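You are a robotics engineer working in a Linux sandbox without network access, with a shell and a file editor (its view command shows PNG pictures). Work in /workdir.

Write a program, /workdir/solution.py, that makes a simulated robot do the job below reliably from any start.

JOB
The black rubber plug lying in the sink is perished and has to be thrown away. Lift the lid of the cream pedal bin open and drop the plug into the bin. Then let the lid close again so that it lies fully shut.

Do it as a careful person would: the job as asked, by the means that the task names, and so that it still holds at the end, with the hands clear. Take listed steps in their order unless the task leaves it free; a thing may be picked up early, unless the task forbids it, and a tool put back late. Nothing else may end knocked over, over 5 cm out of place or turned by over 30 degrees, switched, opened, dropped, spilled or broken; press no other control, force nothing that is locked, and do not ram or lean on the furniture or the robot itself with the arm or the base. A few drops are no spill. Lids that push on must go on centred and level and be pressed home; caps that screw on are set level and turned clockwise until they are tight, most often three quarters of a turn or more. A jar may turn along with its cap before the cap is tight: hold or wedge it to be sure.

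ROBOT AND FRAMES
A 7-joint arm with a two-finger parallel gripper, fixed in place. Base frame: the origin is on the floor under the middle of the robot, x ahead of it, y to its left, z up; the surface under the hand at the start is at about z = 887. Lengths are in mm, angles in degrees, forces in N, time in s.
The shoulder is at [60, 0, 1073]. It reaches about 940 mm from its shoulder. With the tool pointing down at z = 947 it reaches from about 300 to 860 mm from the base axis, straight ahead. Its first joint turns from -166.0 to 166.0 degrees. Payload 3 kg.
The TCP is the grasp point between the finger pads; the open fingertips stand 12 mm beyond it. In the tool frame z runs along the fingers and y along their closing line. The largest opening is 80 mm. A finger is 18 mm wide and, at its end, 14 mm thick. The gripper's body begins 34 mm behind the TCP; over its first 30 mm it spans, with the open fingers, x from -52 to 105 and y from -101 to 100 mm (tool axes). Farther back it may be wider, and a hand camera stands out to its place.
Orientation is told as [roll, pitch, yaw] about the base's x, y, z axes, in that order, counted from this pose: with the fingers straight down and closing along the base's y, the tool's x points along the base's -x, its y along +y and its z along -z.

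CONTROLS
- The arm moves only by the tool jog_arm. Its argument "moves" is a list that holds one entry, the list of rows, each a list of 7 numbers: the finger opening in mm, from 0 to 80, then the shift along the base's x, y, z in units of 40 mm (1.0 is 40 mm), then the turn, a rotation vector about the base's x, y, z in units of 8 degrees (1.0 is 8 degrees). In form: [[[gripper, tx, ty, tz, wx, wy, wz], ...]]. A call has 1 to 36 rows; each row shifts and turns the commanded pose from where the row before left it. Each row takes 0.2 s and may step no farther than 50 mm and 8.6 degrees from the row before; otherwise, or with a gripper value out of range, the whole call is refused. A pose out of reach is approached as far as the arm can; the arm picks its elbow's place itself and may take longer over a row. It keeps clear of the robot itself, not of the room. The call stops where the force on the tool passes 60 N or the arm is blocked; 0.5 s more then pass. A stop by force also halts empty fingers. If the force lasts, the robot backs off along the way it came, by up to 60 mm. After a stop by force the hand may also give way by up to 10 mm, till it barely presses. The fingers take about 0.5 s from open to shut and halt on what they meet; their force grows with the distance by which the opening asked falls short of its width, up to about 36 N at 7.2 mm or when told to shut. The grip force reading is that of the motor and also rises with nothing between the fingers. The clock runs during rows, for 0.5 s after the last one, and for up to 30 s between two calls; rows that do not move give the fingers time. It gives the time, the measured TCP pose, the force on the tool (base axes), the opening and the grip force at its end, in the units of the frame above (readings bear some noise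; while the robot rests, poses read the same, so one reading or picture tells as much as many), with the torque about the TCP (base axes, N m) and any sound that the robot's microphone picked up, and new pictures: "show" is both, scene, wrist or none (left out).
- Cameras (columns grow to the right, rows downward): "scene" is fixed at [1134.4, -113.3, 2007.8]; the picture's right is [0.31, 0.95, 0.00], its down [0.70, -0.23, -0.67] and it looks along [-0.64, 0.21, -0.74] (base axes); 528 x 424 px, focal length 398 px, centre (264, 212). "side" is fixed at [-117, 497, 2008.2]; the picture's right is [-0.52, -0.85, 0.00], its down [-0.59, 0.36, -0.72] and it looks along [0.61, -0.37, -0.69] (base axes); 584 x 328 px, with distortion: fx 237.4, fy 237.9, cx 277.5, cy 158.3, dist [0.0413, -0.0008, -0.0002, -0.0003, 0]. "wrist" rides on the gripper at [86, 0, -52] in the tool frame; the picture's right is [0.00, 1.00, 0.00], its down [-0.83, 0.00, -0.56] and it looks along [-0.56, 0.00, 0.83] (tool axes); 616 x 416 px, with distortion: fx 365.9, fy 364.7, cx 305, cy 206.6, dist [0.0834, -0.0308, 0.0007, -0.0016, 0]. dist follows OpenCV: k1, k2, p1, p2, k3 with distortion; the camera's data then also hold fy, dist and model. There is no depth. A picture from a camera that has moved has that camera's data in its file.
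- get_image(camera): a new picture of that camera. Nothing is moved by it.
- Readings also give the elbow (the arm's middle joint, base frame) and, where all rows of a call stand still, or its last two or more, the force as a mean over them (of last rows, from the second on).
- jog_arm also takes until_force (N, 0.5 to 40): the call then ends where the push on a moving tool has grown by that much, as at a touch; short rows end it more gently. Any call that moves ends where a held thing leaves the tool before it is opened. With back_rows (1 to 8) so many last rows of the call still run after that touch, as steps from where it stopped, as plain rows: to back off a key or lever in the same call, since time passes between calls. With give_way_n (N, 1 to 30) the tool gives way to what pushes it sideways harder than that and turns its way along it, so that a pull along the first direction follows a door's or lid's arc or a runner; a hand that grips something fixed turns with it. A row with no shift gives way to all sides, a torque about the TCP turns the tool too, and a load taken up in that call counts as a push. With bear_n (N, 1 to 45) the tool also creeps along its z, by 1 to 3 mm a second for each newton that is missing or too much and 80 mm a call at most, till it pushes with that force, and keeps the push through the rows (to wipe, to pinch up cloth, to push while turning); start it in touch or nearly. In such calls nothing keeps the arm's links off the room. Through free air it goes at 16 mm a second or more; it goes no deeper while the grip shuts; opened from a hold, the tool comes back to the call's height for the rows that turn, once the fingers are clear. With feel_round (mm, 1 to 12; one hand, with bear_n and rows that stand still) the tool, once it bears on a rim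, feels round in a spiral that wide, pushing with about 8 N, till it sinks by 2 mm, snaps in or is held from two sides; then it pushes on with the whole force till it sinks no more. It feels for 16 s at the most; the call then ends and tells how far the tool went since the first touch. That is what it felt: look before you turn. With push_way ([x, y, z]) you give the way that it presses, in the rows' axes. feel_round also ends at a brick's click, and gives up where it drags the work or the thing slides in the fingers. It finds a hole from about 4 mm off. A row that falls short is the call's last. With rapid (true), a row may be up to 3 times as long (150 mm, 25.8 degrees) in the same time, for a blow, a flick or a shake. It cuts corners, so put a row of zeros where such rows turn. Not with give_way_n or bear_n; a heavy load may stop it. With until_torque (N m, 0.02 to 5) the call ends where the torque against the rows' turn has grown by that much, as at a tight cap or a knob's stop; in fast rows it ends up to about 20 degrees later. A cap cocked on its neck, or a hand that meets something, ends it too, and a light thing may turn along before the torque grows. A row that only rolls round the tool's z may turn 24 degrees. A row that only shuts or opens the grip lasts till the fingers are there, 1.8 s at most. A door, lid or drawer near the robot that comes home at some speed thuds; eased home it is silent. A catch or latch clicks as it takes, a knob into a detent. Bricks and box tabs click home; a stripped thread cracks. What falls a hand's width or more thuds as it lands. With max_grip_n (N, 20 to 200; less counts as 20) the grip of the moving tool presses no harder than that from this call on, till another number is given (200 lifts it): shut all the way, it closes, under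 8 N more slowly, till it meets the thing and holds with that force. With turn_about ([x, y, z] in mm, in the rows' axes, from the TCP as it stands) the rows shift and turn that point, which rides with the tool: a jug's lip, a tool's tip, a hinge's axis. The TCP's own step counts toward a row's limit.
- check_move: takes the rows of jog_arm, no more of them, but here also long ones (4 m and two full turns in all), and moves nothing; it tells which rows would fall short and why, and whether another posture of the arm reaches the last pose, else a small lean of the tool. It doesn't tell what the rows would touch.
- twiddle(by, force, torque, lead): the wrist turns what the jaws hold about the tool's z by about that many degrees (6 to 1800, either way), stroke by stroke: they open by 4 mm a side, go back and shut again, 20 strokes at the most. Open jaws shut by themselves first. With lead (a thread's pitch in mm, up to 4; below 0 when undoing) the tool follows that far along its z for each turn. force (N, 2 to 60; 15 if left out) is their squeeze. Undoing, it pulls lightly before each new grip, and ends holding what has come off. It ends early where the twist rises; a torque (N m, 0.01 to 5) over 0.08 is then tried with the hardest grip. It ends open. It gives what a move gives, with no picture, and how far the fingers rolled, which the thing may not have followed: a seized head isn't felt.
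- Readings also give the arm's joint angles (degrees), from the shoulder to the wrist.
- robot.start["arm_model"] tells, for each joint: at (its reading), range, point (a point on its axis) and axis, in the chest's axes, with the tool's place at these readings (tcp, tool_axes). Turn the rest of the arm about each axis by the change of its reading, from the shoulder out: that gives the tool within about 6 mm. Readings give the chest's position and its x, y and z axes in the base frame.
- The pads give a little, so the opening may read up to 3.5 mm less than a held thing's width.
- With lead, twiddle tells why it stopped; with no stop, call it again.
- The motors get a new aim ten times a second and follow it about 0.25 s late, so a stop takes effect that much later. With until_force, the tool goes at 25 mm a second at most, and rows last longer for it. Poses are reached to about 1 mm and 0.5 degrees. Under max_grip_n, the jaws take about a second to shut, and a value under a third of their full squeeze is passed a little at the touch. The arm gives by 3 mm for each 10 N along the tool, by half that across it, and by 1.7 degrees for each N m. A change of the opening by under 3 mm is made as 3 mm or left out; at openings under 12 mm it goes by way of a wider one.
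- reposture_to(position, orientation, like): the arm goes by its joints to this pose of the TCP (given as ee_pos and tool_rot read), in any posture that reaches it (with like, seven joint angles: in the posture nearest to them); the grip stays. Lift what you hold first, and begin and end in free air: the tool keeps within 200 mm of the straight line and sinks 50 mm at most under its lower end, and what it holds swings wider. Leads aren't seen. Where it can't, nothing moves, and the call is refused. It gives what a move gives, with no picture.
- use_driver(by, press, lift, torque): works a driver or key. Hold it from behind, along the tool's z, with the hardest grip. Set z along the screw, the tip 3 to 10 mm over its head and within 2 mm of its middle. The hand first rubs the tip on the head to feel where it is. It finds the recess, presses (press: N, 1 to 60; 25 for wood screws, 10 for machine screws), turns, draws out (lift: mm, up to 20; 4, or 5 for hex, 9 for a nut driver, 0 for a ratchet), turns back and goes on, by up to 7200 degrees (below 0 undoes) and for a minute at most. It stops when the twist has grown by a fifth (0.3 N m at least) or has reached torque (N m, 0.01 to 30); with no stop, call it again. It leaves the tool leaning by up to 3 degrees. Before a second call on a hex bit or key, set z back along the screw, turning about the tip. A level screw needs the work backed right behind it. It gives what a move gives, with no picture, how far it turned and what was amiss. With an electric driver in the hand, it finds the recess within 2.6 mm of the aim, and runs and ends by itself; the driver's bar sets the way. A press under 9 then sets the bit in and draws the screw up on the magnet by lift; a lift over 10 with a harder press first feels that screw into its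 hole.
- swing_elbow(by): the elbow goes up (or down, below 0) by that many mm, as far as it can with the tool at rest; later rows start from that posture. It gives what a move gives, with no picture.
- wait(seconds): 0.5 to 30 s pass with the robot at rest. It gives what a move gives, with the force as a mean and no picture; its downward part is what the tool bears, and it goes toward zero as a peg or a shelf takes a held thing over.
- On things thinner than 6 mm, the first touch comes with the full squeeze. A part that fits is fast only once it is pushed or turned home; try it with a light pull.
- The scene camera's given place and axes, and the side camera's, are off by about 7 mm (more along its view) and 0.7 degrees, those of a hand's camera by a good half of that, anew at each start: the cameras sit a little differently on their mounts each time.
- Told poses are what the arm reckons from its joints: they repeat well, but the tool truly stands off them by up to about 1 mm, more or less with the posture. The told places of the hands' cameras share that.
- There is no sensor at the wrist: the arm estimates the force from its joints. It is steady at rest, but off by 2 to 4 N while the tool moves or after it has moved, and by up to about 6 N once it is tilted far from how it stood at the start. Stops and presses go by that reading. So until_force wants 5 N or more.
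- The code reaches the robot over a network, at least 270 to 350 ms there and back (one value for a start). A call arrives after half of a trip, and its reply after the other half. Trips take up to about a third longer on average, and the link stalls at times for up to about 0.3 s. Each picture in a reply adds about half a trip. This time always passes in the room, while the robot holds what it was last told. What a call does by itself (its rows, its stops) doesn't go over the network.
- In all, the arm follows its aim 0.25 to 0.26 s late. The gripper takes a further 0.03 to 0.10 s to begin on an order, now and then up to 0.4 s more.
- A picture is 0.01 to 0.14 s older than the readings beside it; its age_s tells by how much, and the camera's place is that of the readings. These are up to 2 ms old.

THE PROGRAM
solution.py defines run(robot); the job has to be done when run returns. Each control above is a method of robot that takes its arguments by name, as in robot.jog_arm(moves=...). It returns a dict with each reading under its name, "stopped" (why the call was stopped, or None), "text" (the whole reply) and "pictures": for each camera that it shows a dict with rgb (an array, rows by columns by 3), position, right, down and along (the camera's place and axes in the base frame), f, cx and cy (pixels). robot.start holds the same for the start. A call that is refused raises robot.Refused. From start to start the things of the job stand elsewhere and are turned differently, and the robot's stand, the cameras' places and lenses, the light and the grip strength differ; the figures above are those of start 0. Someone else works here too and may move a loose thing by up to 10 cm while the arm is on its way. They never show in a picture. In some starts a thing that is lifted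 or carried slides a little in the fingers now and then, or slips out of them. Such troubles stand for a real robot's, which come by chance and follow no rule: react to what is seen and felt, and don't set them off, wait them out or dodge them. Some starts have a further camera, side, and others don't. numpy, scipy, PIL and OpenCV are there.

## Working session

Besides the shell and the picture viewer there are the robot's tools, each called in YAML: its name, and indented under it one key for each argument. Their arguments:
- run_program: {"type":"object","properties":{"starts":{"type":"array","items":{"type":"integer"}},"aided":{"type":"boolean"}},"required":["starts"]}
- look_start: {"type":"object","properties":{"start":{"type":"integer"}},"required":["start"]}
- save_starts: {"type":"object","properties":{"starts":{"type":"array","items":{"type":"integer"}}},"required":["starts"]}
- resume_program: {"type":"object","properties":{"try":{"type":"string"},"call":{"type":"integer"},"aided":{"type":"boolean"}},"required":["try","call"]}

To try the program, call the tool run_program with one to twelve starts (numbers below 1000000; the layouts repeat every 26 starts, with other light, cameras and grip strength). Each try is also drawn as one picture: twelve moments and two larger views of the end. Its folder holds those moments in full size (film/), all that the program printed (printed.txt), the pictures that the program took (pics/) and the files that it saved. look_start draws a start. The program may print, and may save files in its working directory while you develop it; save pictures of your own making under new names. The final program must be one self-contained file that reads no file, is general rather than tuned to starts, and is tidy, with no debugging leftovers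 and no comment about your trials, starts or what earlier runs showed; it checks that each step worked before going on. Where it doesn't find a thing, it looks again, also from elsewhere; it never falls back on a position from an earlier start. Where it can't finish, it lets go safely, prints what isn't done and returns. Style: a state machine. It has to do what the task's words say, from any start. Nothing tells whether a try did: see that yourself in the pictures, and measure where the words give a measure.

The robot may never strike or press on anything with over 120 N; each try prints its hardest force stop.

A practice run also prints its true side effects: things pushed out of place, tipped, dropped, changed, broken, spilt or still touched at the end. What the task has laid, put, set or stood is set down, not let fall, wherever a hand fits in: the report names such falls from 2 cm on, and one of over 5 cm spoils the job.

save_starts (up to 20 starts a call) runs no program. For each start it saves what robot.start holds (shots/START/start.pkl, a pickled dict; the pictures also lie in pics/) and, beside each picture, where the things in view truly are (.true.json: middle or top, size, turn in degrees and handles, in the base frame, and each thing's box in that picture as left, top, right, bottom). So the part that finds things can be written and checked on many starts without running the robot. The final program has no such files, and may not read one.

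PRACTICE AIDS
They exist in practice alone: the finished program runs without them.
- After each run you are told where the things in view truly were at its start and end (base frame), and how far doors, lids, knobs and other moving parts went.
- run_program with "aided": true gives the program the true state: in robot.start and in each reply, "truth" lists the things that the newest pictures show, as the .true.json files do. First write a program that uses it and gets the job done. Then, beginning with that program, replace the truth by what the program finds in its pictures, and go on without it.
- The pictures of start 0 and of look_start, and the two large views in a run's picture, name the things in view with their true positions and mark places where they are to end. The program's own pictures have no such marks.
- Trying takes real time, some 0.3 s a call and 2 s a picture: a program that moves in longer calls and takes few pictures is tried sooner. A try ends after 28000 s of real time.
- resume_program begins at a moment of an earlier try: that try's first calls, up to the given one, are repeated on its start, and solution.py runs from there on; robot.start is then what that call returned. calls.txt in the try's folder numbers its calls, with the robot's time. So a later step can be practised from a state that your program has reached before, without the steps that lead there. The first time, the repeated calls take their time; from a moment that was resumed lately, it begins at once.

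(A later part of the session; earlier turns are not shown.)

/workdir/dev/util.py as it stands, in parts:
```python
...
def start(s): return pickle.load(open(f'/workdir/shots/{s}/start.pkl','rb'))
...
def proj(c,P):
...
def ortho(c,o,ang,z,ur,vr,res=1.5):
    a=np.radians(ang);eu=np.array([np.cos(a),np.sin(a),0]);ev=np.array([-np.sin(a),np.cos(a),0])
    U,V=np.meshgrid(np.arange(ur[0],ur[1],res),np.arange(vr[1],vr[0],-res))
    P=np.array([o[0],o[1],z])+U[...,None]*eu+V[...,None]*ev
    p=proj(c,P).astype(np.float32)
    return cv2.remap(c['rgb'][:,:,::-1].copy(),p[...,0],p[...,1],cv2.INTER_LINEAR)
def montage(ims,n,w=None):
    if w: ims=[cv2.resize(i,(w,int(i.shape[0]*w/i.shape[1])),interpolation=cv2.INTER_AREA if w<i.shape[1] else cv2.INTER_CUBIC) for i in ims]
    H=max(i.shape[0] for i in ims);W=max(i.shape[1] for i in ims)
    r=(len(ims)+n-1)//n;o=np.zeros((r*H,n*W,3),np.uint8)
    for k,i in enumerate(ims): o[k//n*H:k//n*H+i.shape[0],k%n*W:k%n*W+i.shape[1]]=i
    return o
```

```bash
cd /workdir; cat > dev/base.py <<'E'
import numpy as np, pickle
from scipy.spatial.transform import Rotation as Rot
DOWN=np.diag([-1.,1,-1])
def Rz(a): return Rot.from_euler('z',a,degrees=True).as_matrix()
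def Ry(a): return Rot.from_euler('y',a,degrees=True).as_matrix()
def Rx(a): return Rot.from_euler('x',a,degrees=True).as_matrix()
class A:
    def __init__(s,robot):
        s.r=robot;s.last=robot.start;s.g=min(80.,robot.start['grip_width']);s.log=[]
    @property
    def p(s): return np.array(s.last['ee_pos'])
    @property
    def R(s): return Rot.from_euler('xyz',s.last['tool_rot'],degrees=True).as_matrix()@DOWN
    def rows(s,poses,step=40,turn=8):
        p,R=s.p,s.R;rows=[]
        for P,Q in poses:
            P=np.array(P,float);w=Rot.from_matrix(Q@R.T).as_rotvec(degrees=True)
            n=max(1,int(np.ceil(max(np.linalg.norm(P-p)/step,np.linalg.norm(w)/turn))))
            rows+=[[s.g,*((P-p)/n/40),*(w/n/8)]]*n
            p,R=P,Q
        return [[float(v) for v in r] for r in rows]
    def go(s,poses,step=40,turn=8,show='none',**k):
        rows=s.rows(poses,step,turn)
        for i in range(0,len(rows),36):
            s.last=s.r.jog_arm(moves=[rows[i:i+36]],show=show if i+36>=len(rows) else 'none',**k)
            s.rep()
            if s.last['stopped']: break
        print('   aim',np.round(poses[-1][0],1))
        return s.last
    def grip(s,g,n=3,show='none',**k):
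        s.g=g;s.last=s.r.jog_arm(moves=[[[g,0,0,0,0,0,0]]*n],show=show,**k);s.rep()
    def rep(s):
        s.log.append(s.last);l=s.last
        print(len(s.log)-1,'t',l['time'],l['ee_pos'],l['tool_rot'],'F',l['ft_force'],'g',l['grip_width'],l['grip_force'],'q',l['joint angles'],l['stopped'],{k:v for k,v in l.items() if k not in('time','ee_pos','tool_rot','ft_force','ft_torque','grip_width','grip_force','joint angles','stopped','text','pictures','truth','elbow','chest position','chest axes')})
        for t in l.get('truth') or []:
            if 'lid' in t['name']: print('      lid',t['now'],t['pivot'])
    def save(s): pickle.dump([dict(s.r.start)]+[dict(l) for l in s.log],open('log.pkl','wb'))
def look(cam,target,roll=0):
    """tool pose with the wrist camera at cam looking at target"""
    cam=np.array(cam,float);d=np.array(target,float)-cam
    az=np.degrees(np.arctan2(d[1],d[0]));el=np.degrees(np.arctan2(np.hypot(d[0],d[1]),-d[2]))
    R=Rz(az)@Ry(-(el-34.3))@DOWN
    return cam-R@np.array([86,0,-52.]),R
E
cat dev/base.py > solution.py; cat >> solution.py <<'E'
def run(robot):
    a=A(robot)
    print(a.go([([570,0,1400],Rz(0)@Ry(10)@DOWN)],show='wrist')['text'])
    print(robot.check_move(moves=[[[80,10,0,0,0,0,0]]]))
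    a.go([([620,30,1400],Rz(-33)@Ry(25)@DOWN)],show='both')
    a.go([([500,100,1400],Rz(-33)@Ry(-25)@DOWN)],show='wrist')
    a.go([([450,0,1500],Rz(0)@Ry(-60)@DOWN)],show='wrist')
    a.go([([500,300,1500],Rz(-50)@Ry(-60)@DOWN)],show='wrist')
    a.go([([550,100,1200],Rz(-33)@Ry(-10)@DOWN)],show='wrist')
    a.go([([600,-50,1150],Rz(10)@Ry(-10)@DOWN)],show='wrist')
    a.go([([680,10,1150],Rz(-33)@Ry(25)@DOWN)],show='wrist')
    a.go([([690,10,950],Rz(-33)@Ry(10)@DOWN)],show='wrist')
    a.go([([690,20,800],Rz(0)@Ry(0)@DOWN)],show='wrist')
    a.go([([715,24,730],Rz(0)@Ry(0)@DOWN)],show='both')
    a.go([([730,24,705],Rz(0)@Ry(0)@DOWN)],show='wrist')
    a.go([([690,10,950],DOWN),([570,0,1400],DOWN)])
    a.go([look([400,-250,1550],[543,-414,1240])],show='both')
    a.go([look([350,-330,1400],[411,-376,1240])],show='wrist')
    a.go([look([460,-180,1300],[411,-376,1240])],show='both')
    a.go([look([400,-250,1550],[543,-414,1240])])
    a.go([look([500,-380,1580],[543,-414,1240])],show='wrist')
    a.save()
E
```

```text
(no output)
```

run_program:
  starts: [19]
  aided: true

```text
start 19: the program ran to its end; ended at 46 s after 19 calls; force stops 0; side effects: none; picture: runs/004_start19/film.png
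truly, at the start (base frame, mm): pedal bin lid middle [542.0, -414.0, 1257.0], turned to -0.0 degrees (shut 0.0, open 94.0); sink plug middle [730.0, 24.0, 668.0], turned 164.0 degrees; pedal bin middle [543.0, -414.0, 1066.0], turned -106.0 degrees
truly, at the end (base frame, mm): pedal bin lid middle [542.0, -414.0, 1257.0], turned to -0.0 degrees (shut 0.0, open 94.0); sink plug middle [657.0, 89.0, 668.0], turned 165.0 degrees; pedal bin middle [543.0, -414.0, 1066.0], turned -106.0 degrees; extractor switch middle [573.0, -657.0, 1470.0], turned to -10.0 degrees (shut -10.0, open 10.0)
truly, parts that move: pedal bin lid turns from 0 (shut) to 94 (open) degrees: -0 at the start, -0 to -0 on the way, -0 at the end; water heat dial turns from 0 (shut) to 210 (open) degrees: 70 at the start, 70 to 70 on the way, 70 at the end; mixer spout turns from -45 (shut) to 45 (open) degrees: 19 at the start, 19 to 19 on the way, 19 at the end; pedal turns from 0 (shut) to 6 (open) degrees: -0 at the start, -0 to -0 on the way, -0 at the end; mixer lever turns from 0 (shut) to 28 (open) degrees: -0 at the start, -0 to -0 on the way, -0 at the end; mixer head turns from -60 (shut) to 60 (open) degrees: -60 at the start, -60 to -60 on the way, -60 at the end; extractor switch turns from -10 (shut) to 10 (open) degrees: -10 at the start, -10 to -10 on the way, -10 at the end
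.0, -449.0, 1243.0]
   aim [690  20 800]
10 t 24.9 [714.5, 24.4, 730.6] [-0.1, 0.1, -0.2] F [1.0, 1.0, 0.6] g 80.0 0.0 q [-4.8, 49.3, 7.2, 98.6, -10.3, 32.8, 8.8] None {"joints allow a turn about the tool's z of": [140.0, -240.0]}
      lid -0.0 [663.0, -449.0, 1243.0]
   aim [715  24 730]
11 t 26.6 [728.8, 23.7, 704.1] [0.2, -0.2, 0.3] F [0.3, -0.3, 2.0] g 80.0 0.2 q [-4.7, 54.6, 7.1, 93.1, -10.3, 32.8, 7.8] None {"joints allow a turn about the tool's z of": [140.0, -240.0]}
      lid -0.0 [663.0, -449.0, 1243.0]
   aim [730  24 705]
12 t 31.4 [570.5, -0.1, 1399.9] [0.2, 0.2, -0.1] F [-0.5, -0.3, 0.4] g 80.0 0.1 q [-9.3, 3.2, 9.8, 64.3, -0.4, 112.7, 0.4] None {"joints allow a turn about the tool's z of": [110.0, -210.0]}
      lid -0.0 [663.0, -449.0, 1243.0]
   aim [ 570    0 1400]
13 t 33.8 [491.8, -218.9, 1468.7] [0.0, -0.6, -33.9] F [0.5, -0.1, 0.5] g 80.0 0.1 q [-25.0, 19.2, -3.9, 25.6, 1.7, 134.6, 6.5] None {'out of reach, approached as far as the arm can': 'row 7 (row 7: the arm is stretched; short by 29.0 mm and 4.0 degrees)', "joints allow a turn about the tool's z of": [110.0, -220.0]}
      lid -0.0 [663.0, -449.0, 1243.0]
   aim [ 457.  -315.3 1499.2]
14 t 37.1 [412.1, -375.6, 1335.2] [-0.2, 8.7, -37.1] F [-1.3, -0.6, 1.1] g 80.0 0.0 q [-38.3, 4.1, -8.4, 72.3, -1.1, 112.2, -10.0] None {"joints allow a turn about the tool's z of": [130.0, -200.0]}
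      lid -0.0 [663.0, -449.0, 1243.0]
   aim [ 411.5 -376.4 1335.5]
15 t 41.1 [436.0, -277.0, 1314.1] [0.0, -39.2, -104.2] F [-0.3, -0.2, 0.0] g 80.0 0.1 q [-39.5, -22.5, 14.3, 113.6, -33.3, 81.0, 81.5] None {"joints allow a turn about the tool's z of": [40.0, -300.0]}
      lid -0.0 [663.0, -449.0, 1243.0]
   aim [ 435.9 -276.5 1314. ]
16 t 44.4 [452.8, -310.3, 1473.8] [-2.0, -5.4, -55.7] F [0.5, -1.2, 0.7] g 80.0 0.1 q [-36.5, 17.3, 0.4, 29.7, -4.8, 128.6, 16.5] None {'out of reach, approached as far as the arm can': 'row 8 (row 8: the arm is stretched; short by 5.0 mm and 1.0 degrees)', "joints allow a turn about the tool's z of": [100.0, -230.0]}
      lid -0.0 [663.0, -449.0, 1243.0]
   aim [ 457.  -315.3 1499.2]
17 t 45.6 [452.9, -310.5, 1472.7] [-2.0, -5.3, -55.7] F [0.1, 0.4, 0.2] g 80.0 0.1 q [-36.6, 15.7, 0.5, 32.7, -4.8, 127.1, 16.7] None {'out of reach, approached as far as the arm can': 'row 1 (row 1: the arm is stretched; short by 28.0 mm and 7.0 degrees)', "joints allow a turn about the tool's z of": [100.0, -230.0]}
      lid -0.0 [663.0, -449.0, 1243.0]
   aim [ 543.7 -414.6 1496.4]
```

```bash
cd /workdir; ls runs/004_start19 runs/004_start19/pics | head -40; head -c 3800 runs/004_start19/printed.txt; cd dev; python3 -c "
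from util import *
L=pickle.load(open('../runs/004_start19/log.pkl','rb'))
ims=[]
for i,l in enumerate(L):
    if 'wrist' in l['pictures']:
        im=l['pictures']['wrist']['rgb'][:,:,::-1].copy();cv2.putText(im,str(i),(5,25),0,0.9,(0,0,255),2);ims.append(im)
        print(i,[t['centre'] for t in l['truth'] if 'plug' in t['name']])
cv2.imwrite('a.jpg',montage(ims[1:17],4,500))
"
```

```text
runs/004_start19:
calls.txt
film
film.png
log.pkl
pics
printed.txt
solution.py

runs/004_start19/pics:
000_scene.json
000_scene.png
000_side.json
000_side.png
000_wrist.json
000_wrist.png
001_wrist.json
001_wrist.png
003_scene.json
003_scene.png
003_wrist.json
003_wrist.png
004_wrist.json
004_wrist.png
005_wrist.json
005_wrist.png
007_wrist.json
007_wrist.png
008_wrist.json
008_wrist.png
010_wrist.json
010_wrist.png
011_wrist.json
011_wrist.png
012_wrist.json
012_wrist.png
014_wrist.json
014_wrist.png
015_scene.json
015_scene.png
0 t 1.6 [570.2, 0.6, 1399.2] [0.1, 9.7, -0.1] F [-0.4, -1.0, 1.1] g 80.0 0.0 q [0.6, 16.6, -0.9, 42.9, 0.5, 130.2, 0.0] None {"joints allow a turn about the tool's z of": [120.0, -210.0]}
      lid -0.0 [663.0, -449.0, 1243.0]
   aim [ 570    0 1400]
time: 1.6
ee_pos: [570.2, 0.6, 1399.2]
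tool_rot: [0.1, 9.7, -0.1]
ft_force: [-0.4, -1.0, 1.1]
ft_torque: [-0.2, -0.08, 0.28]
grip_width: 80.0
grip_force: 0.0
joint angles: [0.6, 16.6, -0.9, 42.9, 0.5, 130.2, 0.0]
elbow: [229.1, -0.0, 1351.9]
joints allow a turn about the tool's z of: [120.0, -210.0]
chest position: [0.1, -0.1, 1073.0]
chest axes: [[1.0, 0.0, -0.0001], [0.0, 1.0, 0.0], [0.0001, 0.0, 1.0]]
{'stopped': None, 'text': 'would fall short: row 1 (row 1: the arm is stretched; short by 389.0 mm and 0.0 degrees; no clear posture reaches the last pose from here)', 'would fall short': 'row 1 (row 1: the arm is stretched; short by 389.0 mm and 0.0 degrees; no clear posture reaches the last pose from here)', 'truth': [{'name': 'pedal bin lid', 'centre': [542.0, -414.0, 1257.0], 'handles': [[411.0, -376.0, 1245.0]], 'moves': 'turns', 'axis': [0.28, 0.96, 0.0], 'pivot': [663.0, -449.0, 1243.0], 'now': -0.0, 'shut_open': [0.0, 94.0]}, {'name': 'sink plug', 'centre': [730.0, 24.0, 668.0], 'size': [66.0, 66.0, 29.0], 'yaw': 164.0, 'tilt': 0, 'foot_top_z': [654.0, 683.0]}, {'name': 'pedal bin', 'centre': [543.0, -414.0, 1066.0], 'size': [250.0, 250.0, 345.0], 'yaw': -106.0, 'tilt': 0, 'foot_top_z': [894.0, 1239.0]}, {'name': 'water heat dial', 'centre': [884.0, 23.0, 1689.0], 'handles': [[878.0, 28.0, 1689.0]], 'moves': 'turns', 'axis': [0.77, -0.63, 0.0], 'pivot': [892.0, 16.0, 1689.0], 'now': 70.0, 'shut_open': [0.0, 210.0]}], 'pictures': {}}
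1 t 3.5 [572.5, 2.3, 1399.4] [0.5, 11.4, -3.3] F [-0.8, 0.3, 1.5] g 80.0 0.1 q [-0.3, 27.2, -0.2, 24.4, 1.7, 139.8, 4.1] None {'out of reach, approached as far as the arm can': 'row 1 (row 1: the arm is stretched; short by 7.0 mm and 4.0 degrees)', "joints allow a turn about the tool's z of": [120.0, -220.0]}
      lid -0.0 [663.0, -449.0, 1243.0]
   aim [ 620   30 1400]
2 t 6.2 [500.6, 101.3, 1398.7] [-0.1, -25.0, -32.6] F [-0.7, -0.5, -0.8] g 80.0 0.0 q [6.8, -23.0, 10.5, 99.7, -14.8, 86.6, 48.5] None {"joints allow a turn about the tool's z of": [120.0, -270.0]}
      lid -0.0 [663.0, -449.0, 1243.0]
   aim [ 500  100 1400]
3 t 8.5 [450.8, -0.1, 1500.0] [0.1, -59.8, -0.2] F [1.5, 1.1, -0.7] g 80.0 0.0 q [18.8, -49.1, -9.4, 121.9, -19.6, 48.1, 13.6] None {"joints allow a turn about the tool's z of": [120.0, -250.0]}
      lid -0.0 [663.0, -449.0, 1243.0]
   aim [ 450    0 1500]
4 t 11.4 [499.9, 298.8, 1500.4] [0.5, -60.1, -50.6] F [-0.5, 1.0, 0.3] g 80.0 0.1 q [10.1, 18.6, 68.0, 57.5, -88.5, 126.1, 80.8] None {"joints allow a turn about the tool's z of": [30.0, -280.0]}
      lid -0.0 [663.0, -449.0, 1243.0]
   aim [ 500  300 1500]
5 t 14.5 [549.2, 99.9, 1200.5] [-0.1, -9.9, -32.8] F [1.4, -0.5, -0.8] g 80.0 0.2 q [-12.3, -17.2, 23.2, 118.5, -0.2, 70.1, 43.2] None {"joints allow a turn about the tool's z of": [80.0, -260.0]}
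      lid -0.0 [663.0, -449.0, 1243.0]
   aim [ 550  100 1200]
6 t 16.8 [600.0, -50.1, 1149.6] [-0.2, -10.1, 10.4] F [0.3, -1.1, 0.6] g 80.0 0.0 q [-12.7, -9.0, 6.2, 119.8, 4.3, 59.5, -18.6] None {"joints allow a turn about the tool's z of": [140.0, -190.0]}
      lid -0.0 [663.0, -449.0, 1243.0]
   aim [ 600  -50 1150]
7 t 19.2 [680.0, 10.7, 1151.0] [-0.2, 24.9, -33.4] F [0.3, -1.1, 2.1] g 80.0 0.1 q [-8.8, 28.8, 7.8, 64.8, 9.5, 107.8, 33.3] None {"joints allow a turn about the tool's z of": [90.0, -270.0]}
      lid -0.0 [663.0, -449.0, 1243.0]
   aim [ 680   10 1150]
8 t 21.5 [690.0, 9.6, 949.9] [0.0, 10.1, -33.0] F [-0.1, -0.4, 0.3] g 80.0 0.0 q [-7.3, 26.1, 7.8, 99.3, 2.3, 63.3, 31.8] None {"joints allow a turn about the0 [[730.0, 24.0, 668.0]]
1 [[730.0, 24.0, 668.0]]
2 [[730.0, 24.0, 668.0]]
3 [[730.0, 24.0, 668.0]]
4 [[730.0, 24.0, 668.0]]
5 [[730.0, 24.0, 668.0]]
6 [[730.0, 24.0, 668.0]]
7 [[730.0, 24.0, 668.0]]
8 [[730.0, 24.0, 668.0]]
9 [[730.0, 24.0, 668.0]]
10 [[730.0, 24.0, 668.0]]
11 [[715.0, 36.0, 668.0]]
12 [[657.0, 89.0, 668.0]]
14 [[657.0, 89.0, 668.0]]
15 [[657.0, 89.0, 668.0]]
16 [[657.0, 89.0, 668.0]]
18 [[657.0, 89.0, 668.0]]
```

View /workdir/dev/a.jpg

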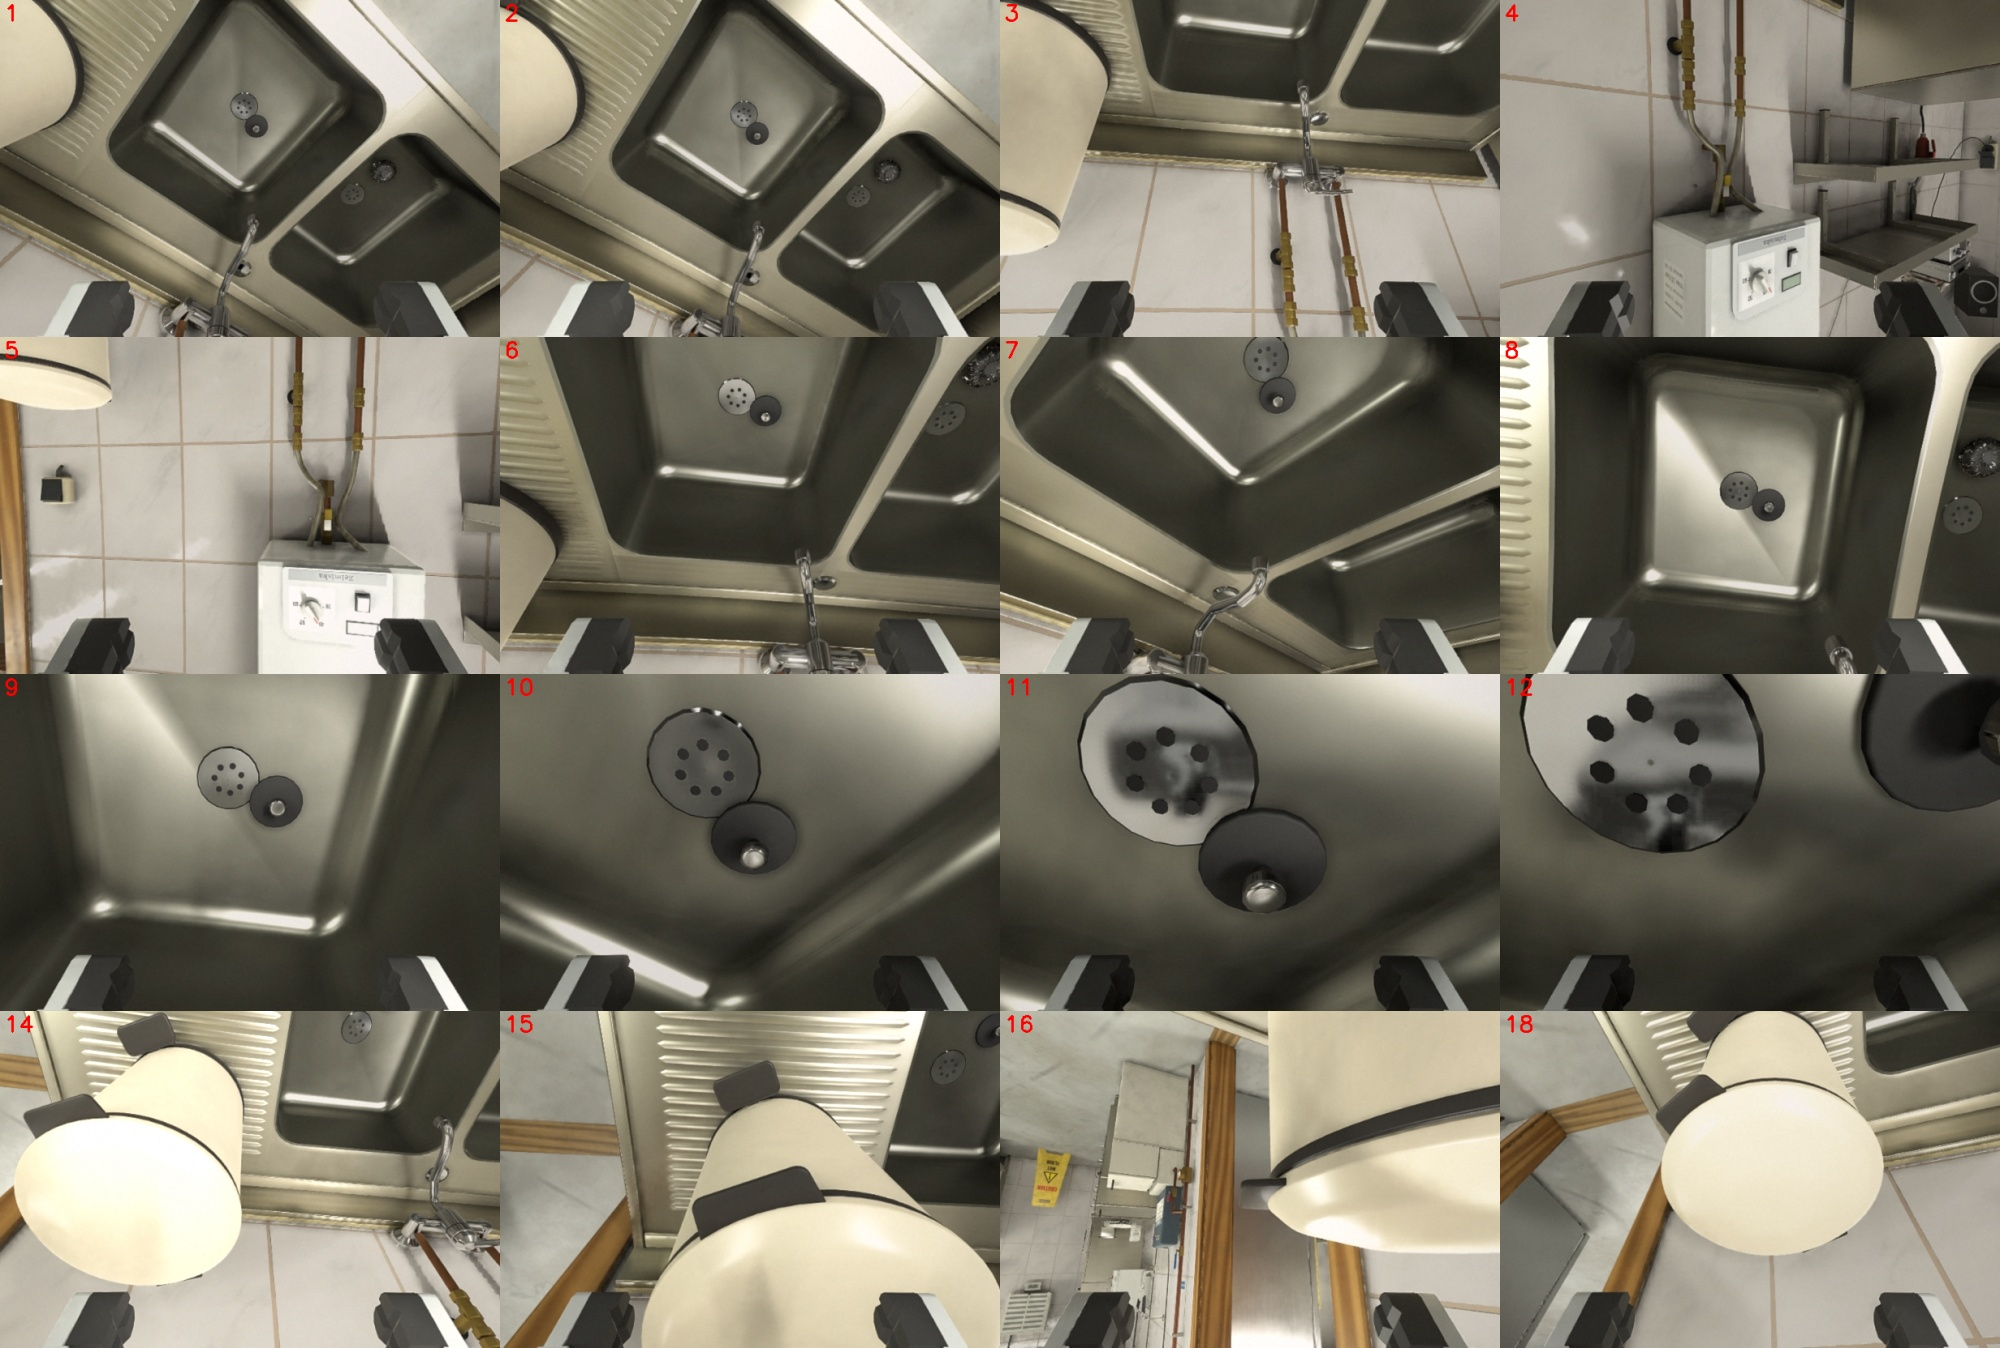

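```bash
cd /workdir/dev; cat > ba.py <<'E'
from util import *
from scipy.optimize import least_squares
from scipy.spatial.transform import Rotation as Rot
def fix(c,x):
    c=dict(c);M=np.array([c['right'],c['down'],c['along']]).T
    c['position']=c['position']+M@x[:3];M=M@Rot.from_rotvec(x[3:6],degrees=True).as_matrix()
    c['right'],c['down'],c['along']=M.T
    if len(x)>6: c['f']*=1+x[6];c['fy']*=1+x[6]
    return c
def rays(c,px):
    K=np.array([[c['f'],0,c['cx']],[0,c.get('fy',c['f']),c['cy']],[0,0,1]])
    u=cv2.undistortPointsIter(np.array(px,float).reshape(-1,1,2),K,np.array(c.get('dist',[0]*5),float),None,None,(3,30,1e-8))[:,0]
    d=u[:,:1]*c['right']+u[:,1:]*c['down']+c['along']
    return d/np.linalg.norm(d,axis=1,keepdims=True)
def tri(cs,pxs):
    A=np.zeros((3,3));b=np.zeros(3)
    for c,p in zip(cs,pxs):
        d=rays(c,[p])[0];M=np.eye(3)-np.outer(d,d);A+=M;b+=M@c['position']
    P=np.linalg.solve(A,b)
    return P,[np.round(np.linalg.norm(proj(c,P)-p),1) for c,p in zip(cs,pxs)]
def calib(C,withf=False):
    s=cv2.SIFT_create(contrastThreshold=0.02)
    F=[]
    for c in C:
        m=np.full(c['rgb'].shape[:2],255,np.uint8);m[320:,:190]=0;m[320:,430:]=0
        F.append(s.detectAndCompute(cv2.cvtColor(c['rgb'],cv2.COLOR_RGB2GRAY),m))
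    def epi(a,b,pa,pb):
        da=rays(a,pa);db=rays(b,pb);t=b['position']-a['position']
        n=np.cross(t,da);n2=np.cross(t,db)
        return (n*db).sum(1)/np.sqrt((n**2).sum(1)+(n2**2).sum(1))*366
    P=[]
    for i in range(len(C)):
        for j in range(i):
            if np.linalg.norm(C[i]['position']-C[j]['position'])<30: continue
            ms=[m for m,n in cv2.BFMatcher().knnMatch(F[i][1],F[j][1],2) if m.distance<.7*n.distance]
            if len(ms)<8: continue
            pa=np.array([F[i][0][m.queryIdx].pt for m in ms]);pb=np.array([F[j][0][m.trainIdx].pt for m in ms])
            k=abs(epi(C[i],C[j],pa,pb))<6
            if k.sum()>=8: P.append((i,j,pa[k],pb[k]))
    def res(x):
        D=[fix(c,x) for c in C]
        return np.concatenate([epi(D[i],D[j],a,b) for i,j,a,b in P]+[x[:3]/4*.5,x[3:6]/.4*.5])
    r=least_squares(res,np.zeros(7 if withf else 6),loss='cauchy',f_scale=1.5)
    r=least_squares(res,r.x,loss='cauchy',f_scale=.5)
    print(len(r.fun),np.median(abs(res(r.x*0))),np.median(abs(r.fun)),r.x.round(3))
    return r.x
if __name__=='__main__':
    L=pickle.load(open('../runs/004_start19/log.pkl','rb'))
    C={i:l['pictures']['wrist'] for i,l in enumerate(L) if 'wrist' in l['pictures']}
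    calib(list(C.values()),True)
    x=calib(list(C.values()))
    C={i:fix(c,x) for i,c in C.items()}
    pickle.dump(C,open('c19.pkl','wb'))
    ims=[]
    for i in (0,1,8,14):
        im=ortho(C[i],[650,0],-39.3,894,(-350,500),(-900,400),1.25)
        for u in range(-300,500,100):
            for v in range(-900,400,100): cv2.circle(im,(int((u+350)/1.25),int((400-v)/1.25)),2 if u or v else 5,(0,0,255),-1)
        ims.append(im)
    cv2.imwrite('a.jpg',montage([ims[0],ims[1],ims[3]],3))
E
python3 ba.py
```

```text
441 0.8313822602138737 0.5640539853586044 [-2.032e+00 -4.135e+00  4.437e+00  2.830e-01 -7.900e-02 -1.690e-01
 -2.000e-03]
441 0.8313822602138737 0.5783412557199366 [-1.894 -4.033  3.465  0.291 -0.094 -0.157]
```

View /workdir/dev/a.jpg

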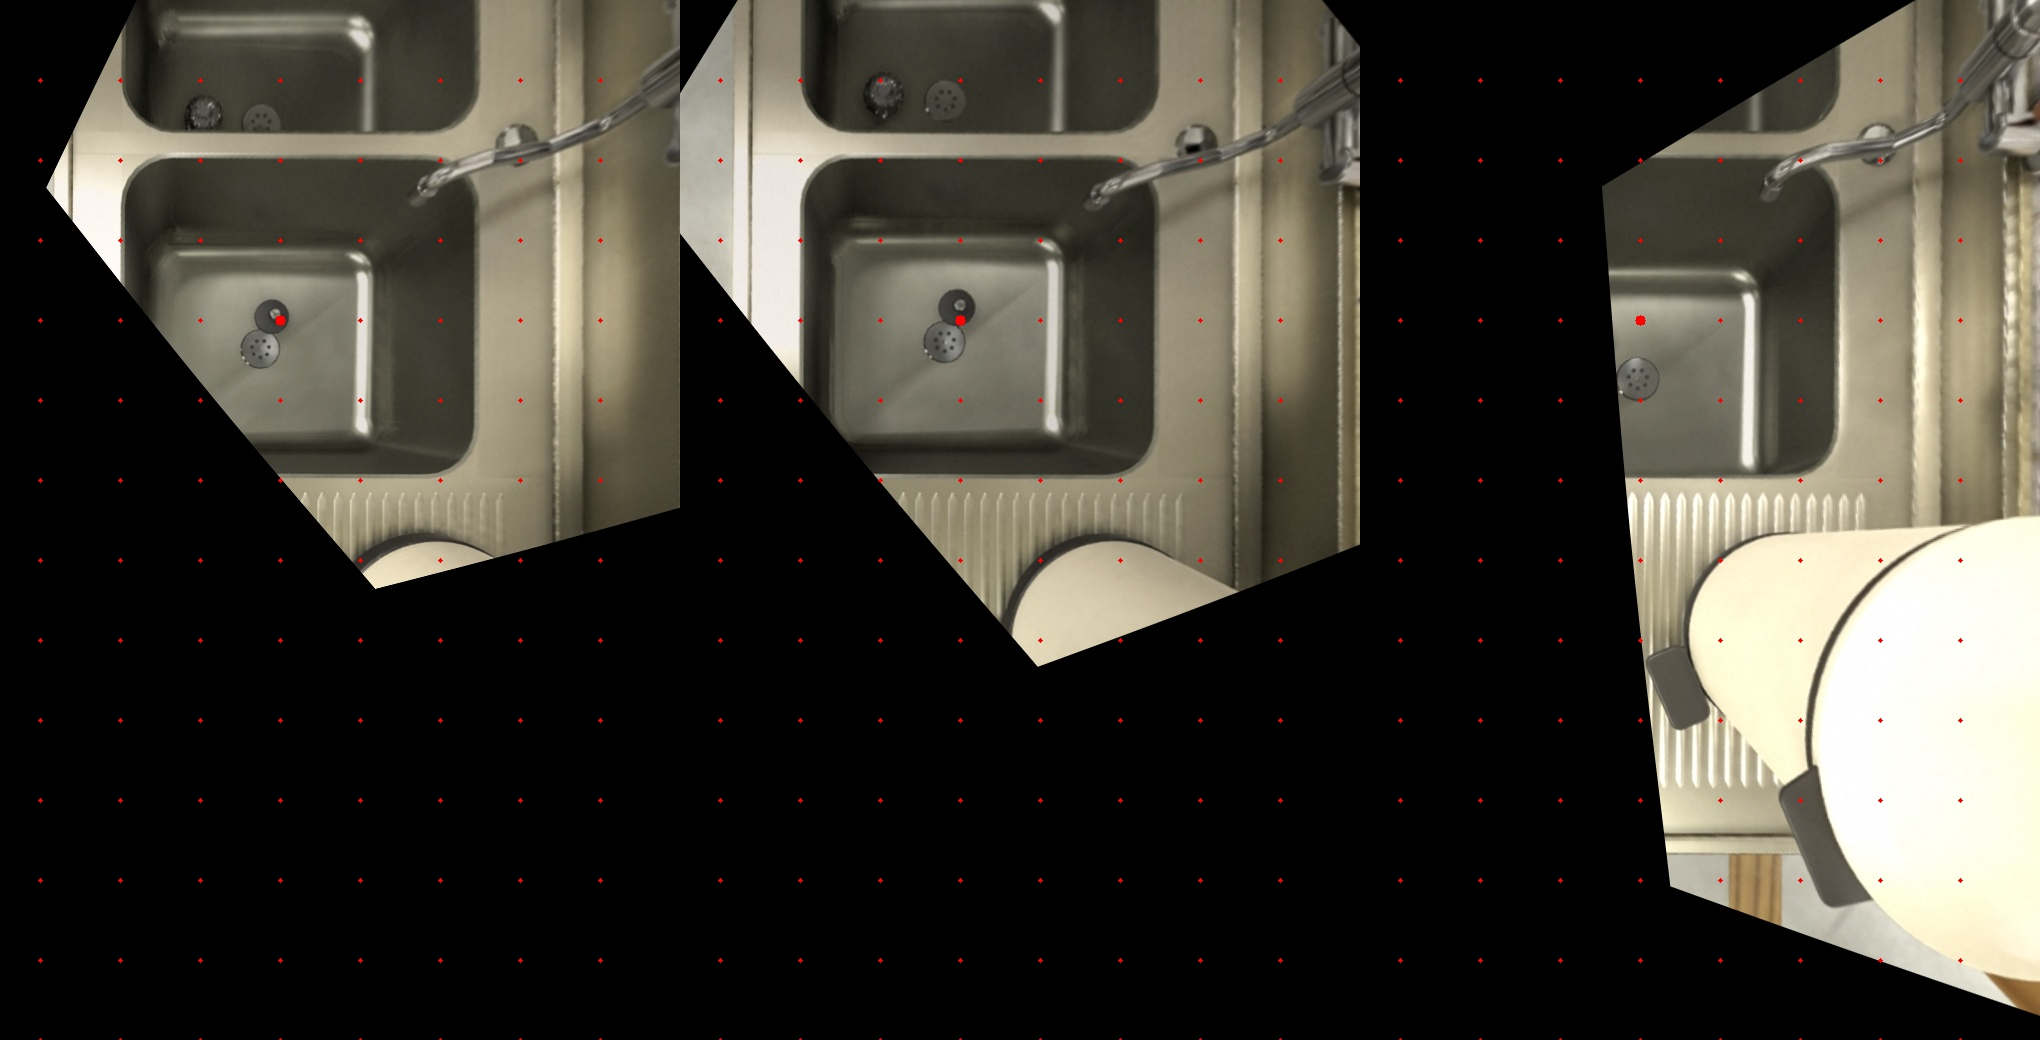

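```bash
cd /workdir/dev; cat > kin0.py <<'E'
from util import *
from base import *
DH=[(0,0,0),(0,0,-90),(0,316,90),(82.5,0,90),(-82.5,384,-90),(0,0,90),(88,0,90)]
def fk(j):
    q=np.radians(np.array(j)*[1,1,1,-1,1,-1,1]+[0,0,0,0,0,180,45])
    T=np.eye(4);T[:3,3]=[60,0,1073];F=[]
    for (a,d,al),t in zip(DH,q):
        al=np.radians(al);ca,sa,c,s=np.cos(al),np.sin(al),np.cos(t),np.sin(t)
        T=T@np.array([[c,-s,0,a],[s*ca,c*ca,-sa,-d*sa],[s*sa,c*sa,ca,d*ca],[0,0,0,1]]);F.append(T)
    E=np.eye(4);E[:3,:3]=Rz(135);E[2,3]=207
    return F,T@E
def step(j,p,R,W=np.ones(7)):
    j=np.array(j,float)
    for _ in range(10):
        F,T=fk(j);sg=[1,1,1,-1,1,-1,1]
        J=np.array([np.r_[np.cross(f[:3,2],T[:3,3]-f[:3,3])/1000,f[:3,2]]*s for f,s in zip(F,sg)]).T
        e=np.r_[(p-T[:3,3])/1000,Rot.from_matrix(R@T[:3,:3].T).as_rotvec()]
        j+=np.degrees(W*(J.T@np.linalg.solve(J*W@J.T+1e-5*np.eye(6),e)))
    return j
if __name__=='__main__':
  L=pickle.load(open('../runs/004_start19/log.pkl','rb'))
  pose=lambda l:(np.array(l['ee_pos']),Rot.from_euler('xyz',l['tool_rot'],degrees=True).as_matrix()@DOWN)
  for a,b in zip(L,L[1:]):
    F,T=fk(b['joint angles']);p,R=pose(a);P,Q=pose(b)
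    j=a['joint angles'];w=Rot.from_matrix(Q@R.T).as_rotvec()
    for t in np.linspace(0,1,20): j=step(j,p+(P-p)*t,Rot.from_rotvec(w*t).as_matrix()@R)
    print((T[:3,3]-P).round(1),Rot.from_matrix(Q@T[:3,:3].T).as_rotvec(degrees=True).round(1),b['joint angles'],(j-b['joint angles']).round(1))
E
python3 kin0.py; python3 -c "
from ba import *
C=pickle.load(open('c19.pkl','rb'))
a=np.radians(-39.3)
def S(P): P=P-[672.2,-11.6,894];return np.round([P[0]*np.cos(a)+P[1]*np.sin(a),-P[0]*np.sin(a)+P[1]*np.cos(a),P[2]])
k=616/500
def t(n,*o):
    P,e=tri([C[i] for i,_,_ in o],[np.array([x,y])*k for _,x,y in o]);print(n,S(P),e)
t('heater front bottom left',(4,193,233),(5,258,224))
t('heater front bottom right',(4,320,219),(5,424,232))
t('heater back bottom left',(4,153,219),(5,270,203))
t('shelf',(4,295,182),(5,462,193))
t('pipe valve',(3,288,257),(4,189,45),(5,297,59))
t('spout tip',(1,250,217),(6,301,214),(7,259,221),(14,443-0,110))
t('spout bend',(1,252,228),(6,304,228),(7,262,237))
t('lever tip',(3,352,193),(14,497,235))
cv2.imwrite('a.jpg',montage([cv2.resize(C[16]['rgb'][130:330,280:616,::-1],None,fx=3,fy=3,interpolation=cv2.INTER_CUBIC),cv2.resize(C[11]['rgb'][130:330,160:496,::-1],None,fx=3,fy=3,interpolation=cv2.INTER_CUBIC)],2))
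"
```

```text
[-0.   0.4  0.2] [-0.1  0.  -0.1] [0.6, 16.6, -0.9, 42.9, 0.5, 130.2, 0.0] [ 0.  -0.1 -0.1  0.1 -0.1 -0.1  0. ]
[ 0.3 -0.1 -0.1] [ 0.1 -0.1  0. ] [-0.3, 27.2, -0.2, 24.4, 1.7, 139.8, 4.1] [ 0.5 -3.5 -0.9  6.3  0.4 -2.9 -0.3]
[ 0.3 -0.4 -0.3] [-0.  -0.1  0.1] [6.8, -23.0, 10.5, 99.7, -14.8, 86.6, 48.5] [   7.9   81.1  -25.4 -146.3    7.3   63.6  -14.1]
[ 0.3  0.3 -0.7] [ 0.  -0.1 -0.1] [18.8, -49.1, -9.4, 121.9, -19.6, 48.1, 13.6] [-0.9  0.1  0.4  0.   0.8 -0.3 -0.5]
[-0.  -0.3 -0.2] [0.  0.  0.1] [10.1, 18.6, 68.0, 57.5, -88.5, 126.1, 80.8] [-1.1  1.   2.8 -0.1 -1.8  0.8 -0. ]
[-0.1  0.7  0.7] [ 0.   0.1 -0.1] [-12.3, -17.2, 23.2, 118.5, -0.2, 70.1, 43.2] [-6.7 -0.9  5.7  0.   2.3  0.1 -1.8]
[-0.1 -0.7 -0.4] [-0.  -0.   0.1] [-12.7, -9.0, 6.2, 119.8, 4.3, 59.5, -18.6] [-0.6 -0.   0.6 -0.   0.1  0.  -0.1]
[-0.   0.1  0.3] [-0.  0. -0.] [-8.8, 28.8, 7.8, 64.8, 9.5, 107.8, 33.3] [-0.2  0.   0.3 -0.  -0.1 -0.   0.1]
[0.2 0.4 0.4] [0. 0. 0.] [-7.3, 26.1, 7.8, 99.3, 2.3, 63.3, 31.8] [ 1.3 -0.1 -1.6  0.   0.8 -0.  -0.5]
[0.1 0.4 0.1] [ 0.  -0.  -0.1] [-6.7, 37.6, 8.8, 107.9, -9.5, 35.2, 8.0] [-0.5  0.   0.4  0.  -0.5  0.   0.3]
[0.2 0.4 0.2] [0. 0. 0.] [-4.8, 49.3, 7.2, 98.6, -10.3, 32.8, 8.8] [-0.2  0.   0.1 -0.  -0.2  0.1  0.1]
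[-0.2  0.1  0.4] [-0.  -0.1  0. ] [-4.7, 54.6, 7.1, 93.1, -10.3, 32.8, 7.8] [-0.   0.1  0.  -0.  -0.1 -0.1  0.1]
[-0.3 -0.3  0.3] [ 0.  0. -0.] [-9.3, 3.2, 9.8, 64.3, -0.4, 112.7, 0.4] [-2.5  0.1  2.7 -0.1 -0.2  0.   0.2]
[-0.2 -0.   0.3] [0.  0.  0.1] [-25.0, 19.2, -3.9, 25.6, 1.7, 134.6, 6.5] [ 0.1 -1.6  0.2  2.9 -0.3 -1.3 -0. ]
[-0.2  0.2  0.2] [-0.  0. -0.] [-38.3, 4.1, -8.4, 72.3, -1.1, 112.2, -10.0] [ -9.   49.9   3.4 -91.1   5.2  41.1   0. ]
[-0.2 -0.1 -0.3] [-0.  -0.1 -0. ] [-39.5, -22.5, 14.3, 113.6, -33.3, 81.0, 81.5] [-0.5 -0.   0.4 -0.   0.2 -0.1 -0.1]
[ 0.3  0.  -0.5] [-0.1 -0.1 -0. ] [-36.5, 17.3, 0.4, 29.7, -4.8, 128.6, 16.5] [-0.3 -0.3  0.6  0.5 -0.3 -0.3  0.1]
[ 0.3 -0.2 -0.1] [0.1 0.1 0.1] [-36.6, 15.7, 0.5, 32.7, -4.8, 127.1, 16.7] [ 0.   0.3 -0.1 -0.5  0.   0.3 -0.1]
heater front bottom left [191.  52. 704.] [np.float64(7.6), np.float64(6.0)]
heater front bottom right [162. 349. 707.] [np.float64(1.4), np.float64(1.8)]
heater back bottom left [370.  55. 704.] [np.float64(0.0), np.float64(0.0)]
shelf [367. 497. 659.] [np.float64(1.2), np.float64(1.6)]
pipe valve [327. 123. 343.] [np.float64(1.2), np.float64(1.8), np.float64(1.0)]
spout tip [120. 125.  40.] [np.float64(3.5), np.float64(1.3), np.float64(2.4), np.float64(5.9)]
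spout bend [125. 130.  61.] [np.float64(1.9), np.float64(0.8), np.float64(3.4)]
lever tip [349. 303. 161.] [np.float64(5.2), np.float64(7.7)]
```

View /workdir/dev/a.jpg

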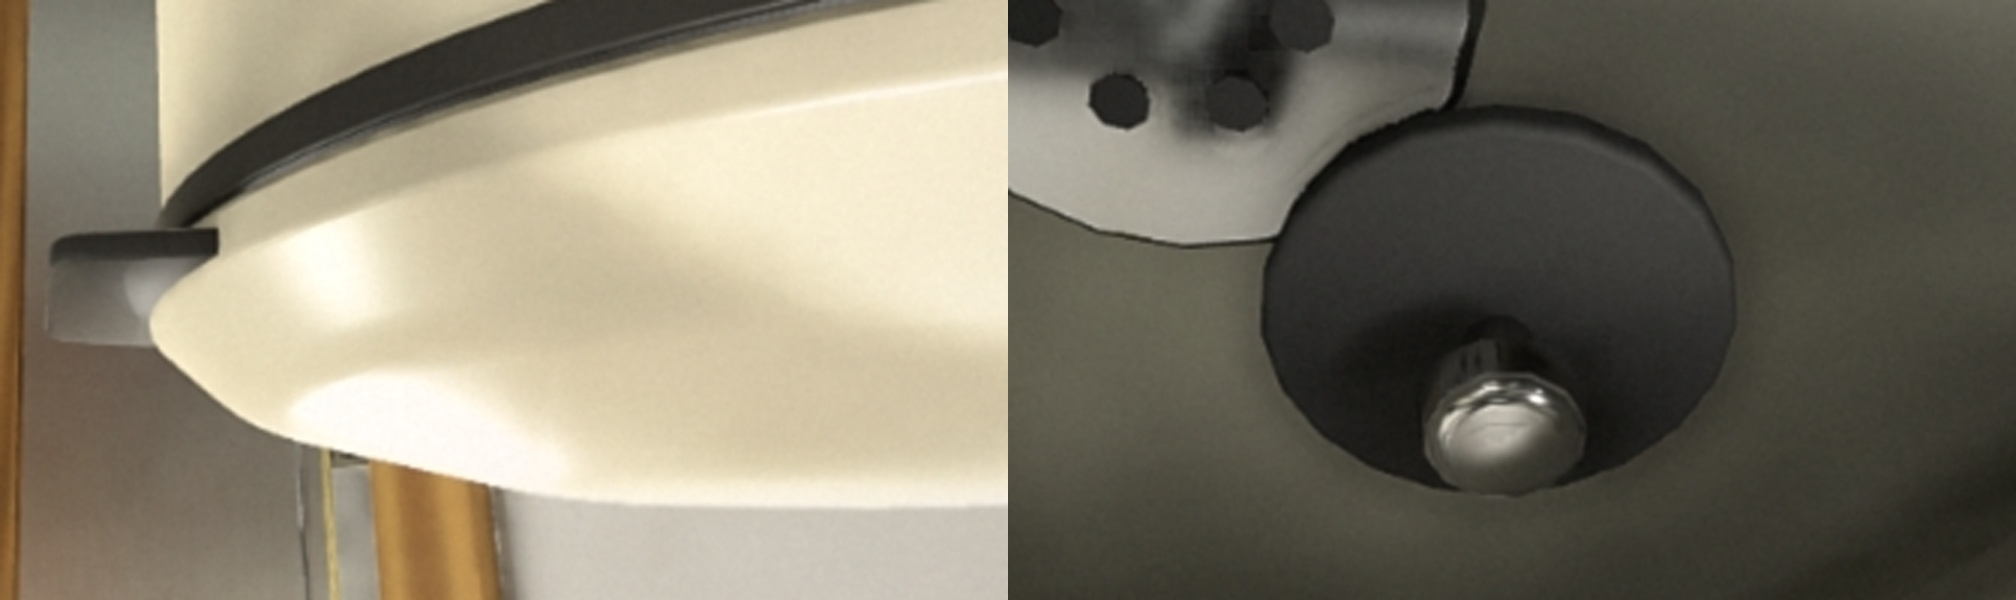

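```bash
cd /workdir; cat dev/base.py > solution.py; sed -n '/^DH/,/^    return j/p' dev/kin0.py >> solution.py; cat >> solution.py <<'E'
def run(robot):
    a=A(robot)
    lid=[t for t in robot.start['truth'] if 'lid' in t['name']][0]
    piv=np.array(lid['pivot']);h=np.array(lid['handles'][0])-piv
    yaw=np.degrees(np.arctan2(h[1],h[0]));B=Rz(yaw)
    def lp(th,x,z): return piv+B@Ry(-th)@np.array([x,0,z])
    R=Rz(yaw+180)@Ry(-75)@DOWN
    for j in ([30,-30,-30,110,-20,90,0],[-30,-30,20,110,20,90,0]):
        T=fk(j)[1]
        a.last=robot.reposture_to(position=T[:3,3].tolist(),orientation=Rot.from_matrix(T[:3,:3]@DOWN).as_euler('xyz',degrees=True).tolist(),like=j);a.rep();print(j)
    a.go([(lp(0,320,-15),R)],show='both')
    a.go([(lp(0,267,-15),R)],step=10)
    for t0 in (0,30,60):
        a.go([(lp(t,267-min(t,30)/3,-15),R) for t in range(t0+3,min(t0+31,76),3)],show='both')
    for t in (79,82,85,88,91):
        a.go([(lp(t,257,-15),R)])
    a.go([(lp(70,300,-15),R)],show='both')
    a.last=robot.wait(seconds=20);a.rep()
    a.go([(lp(70,330,-15),Rz(yaw+180)@Ry(-45)@DOWN)],show='both')
    R=Rz(yaw+180)@Ry(-58)@DOWN
    a.go([(lp(94,310,0),R)])
    a.go([(lp(94,310,16),R),(lp(94,272,16),R)],step=10,show='both')
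    for t in (90,87,84,81,78,75,72):
        a.go([(lp(t,272,16),R)])
    for i in range(6):
        a.last=robot.wait(seconds=.5);a.rep()
    a.save()
E
sed -i 's/    R=Rz(yaw+180)@Ry(-75)@DOWN/    R=Rz(yaw+180)@Ry(-75)@DOWN;a.grip(0)/' solution.py
```

```text
(no output)
```

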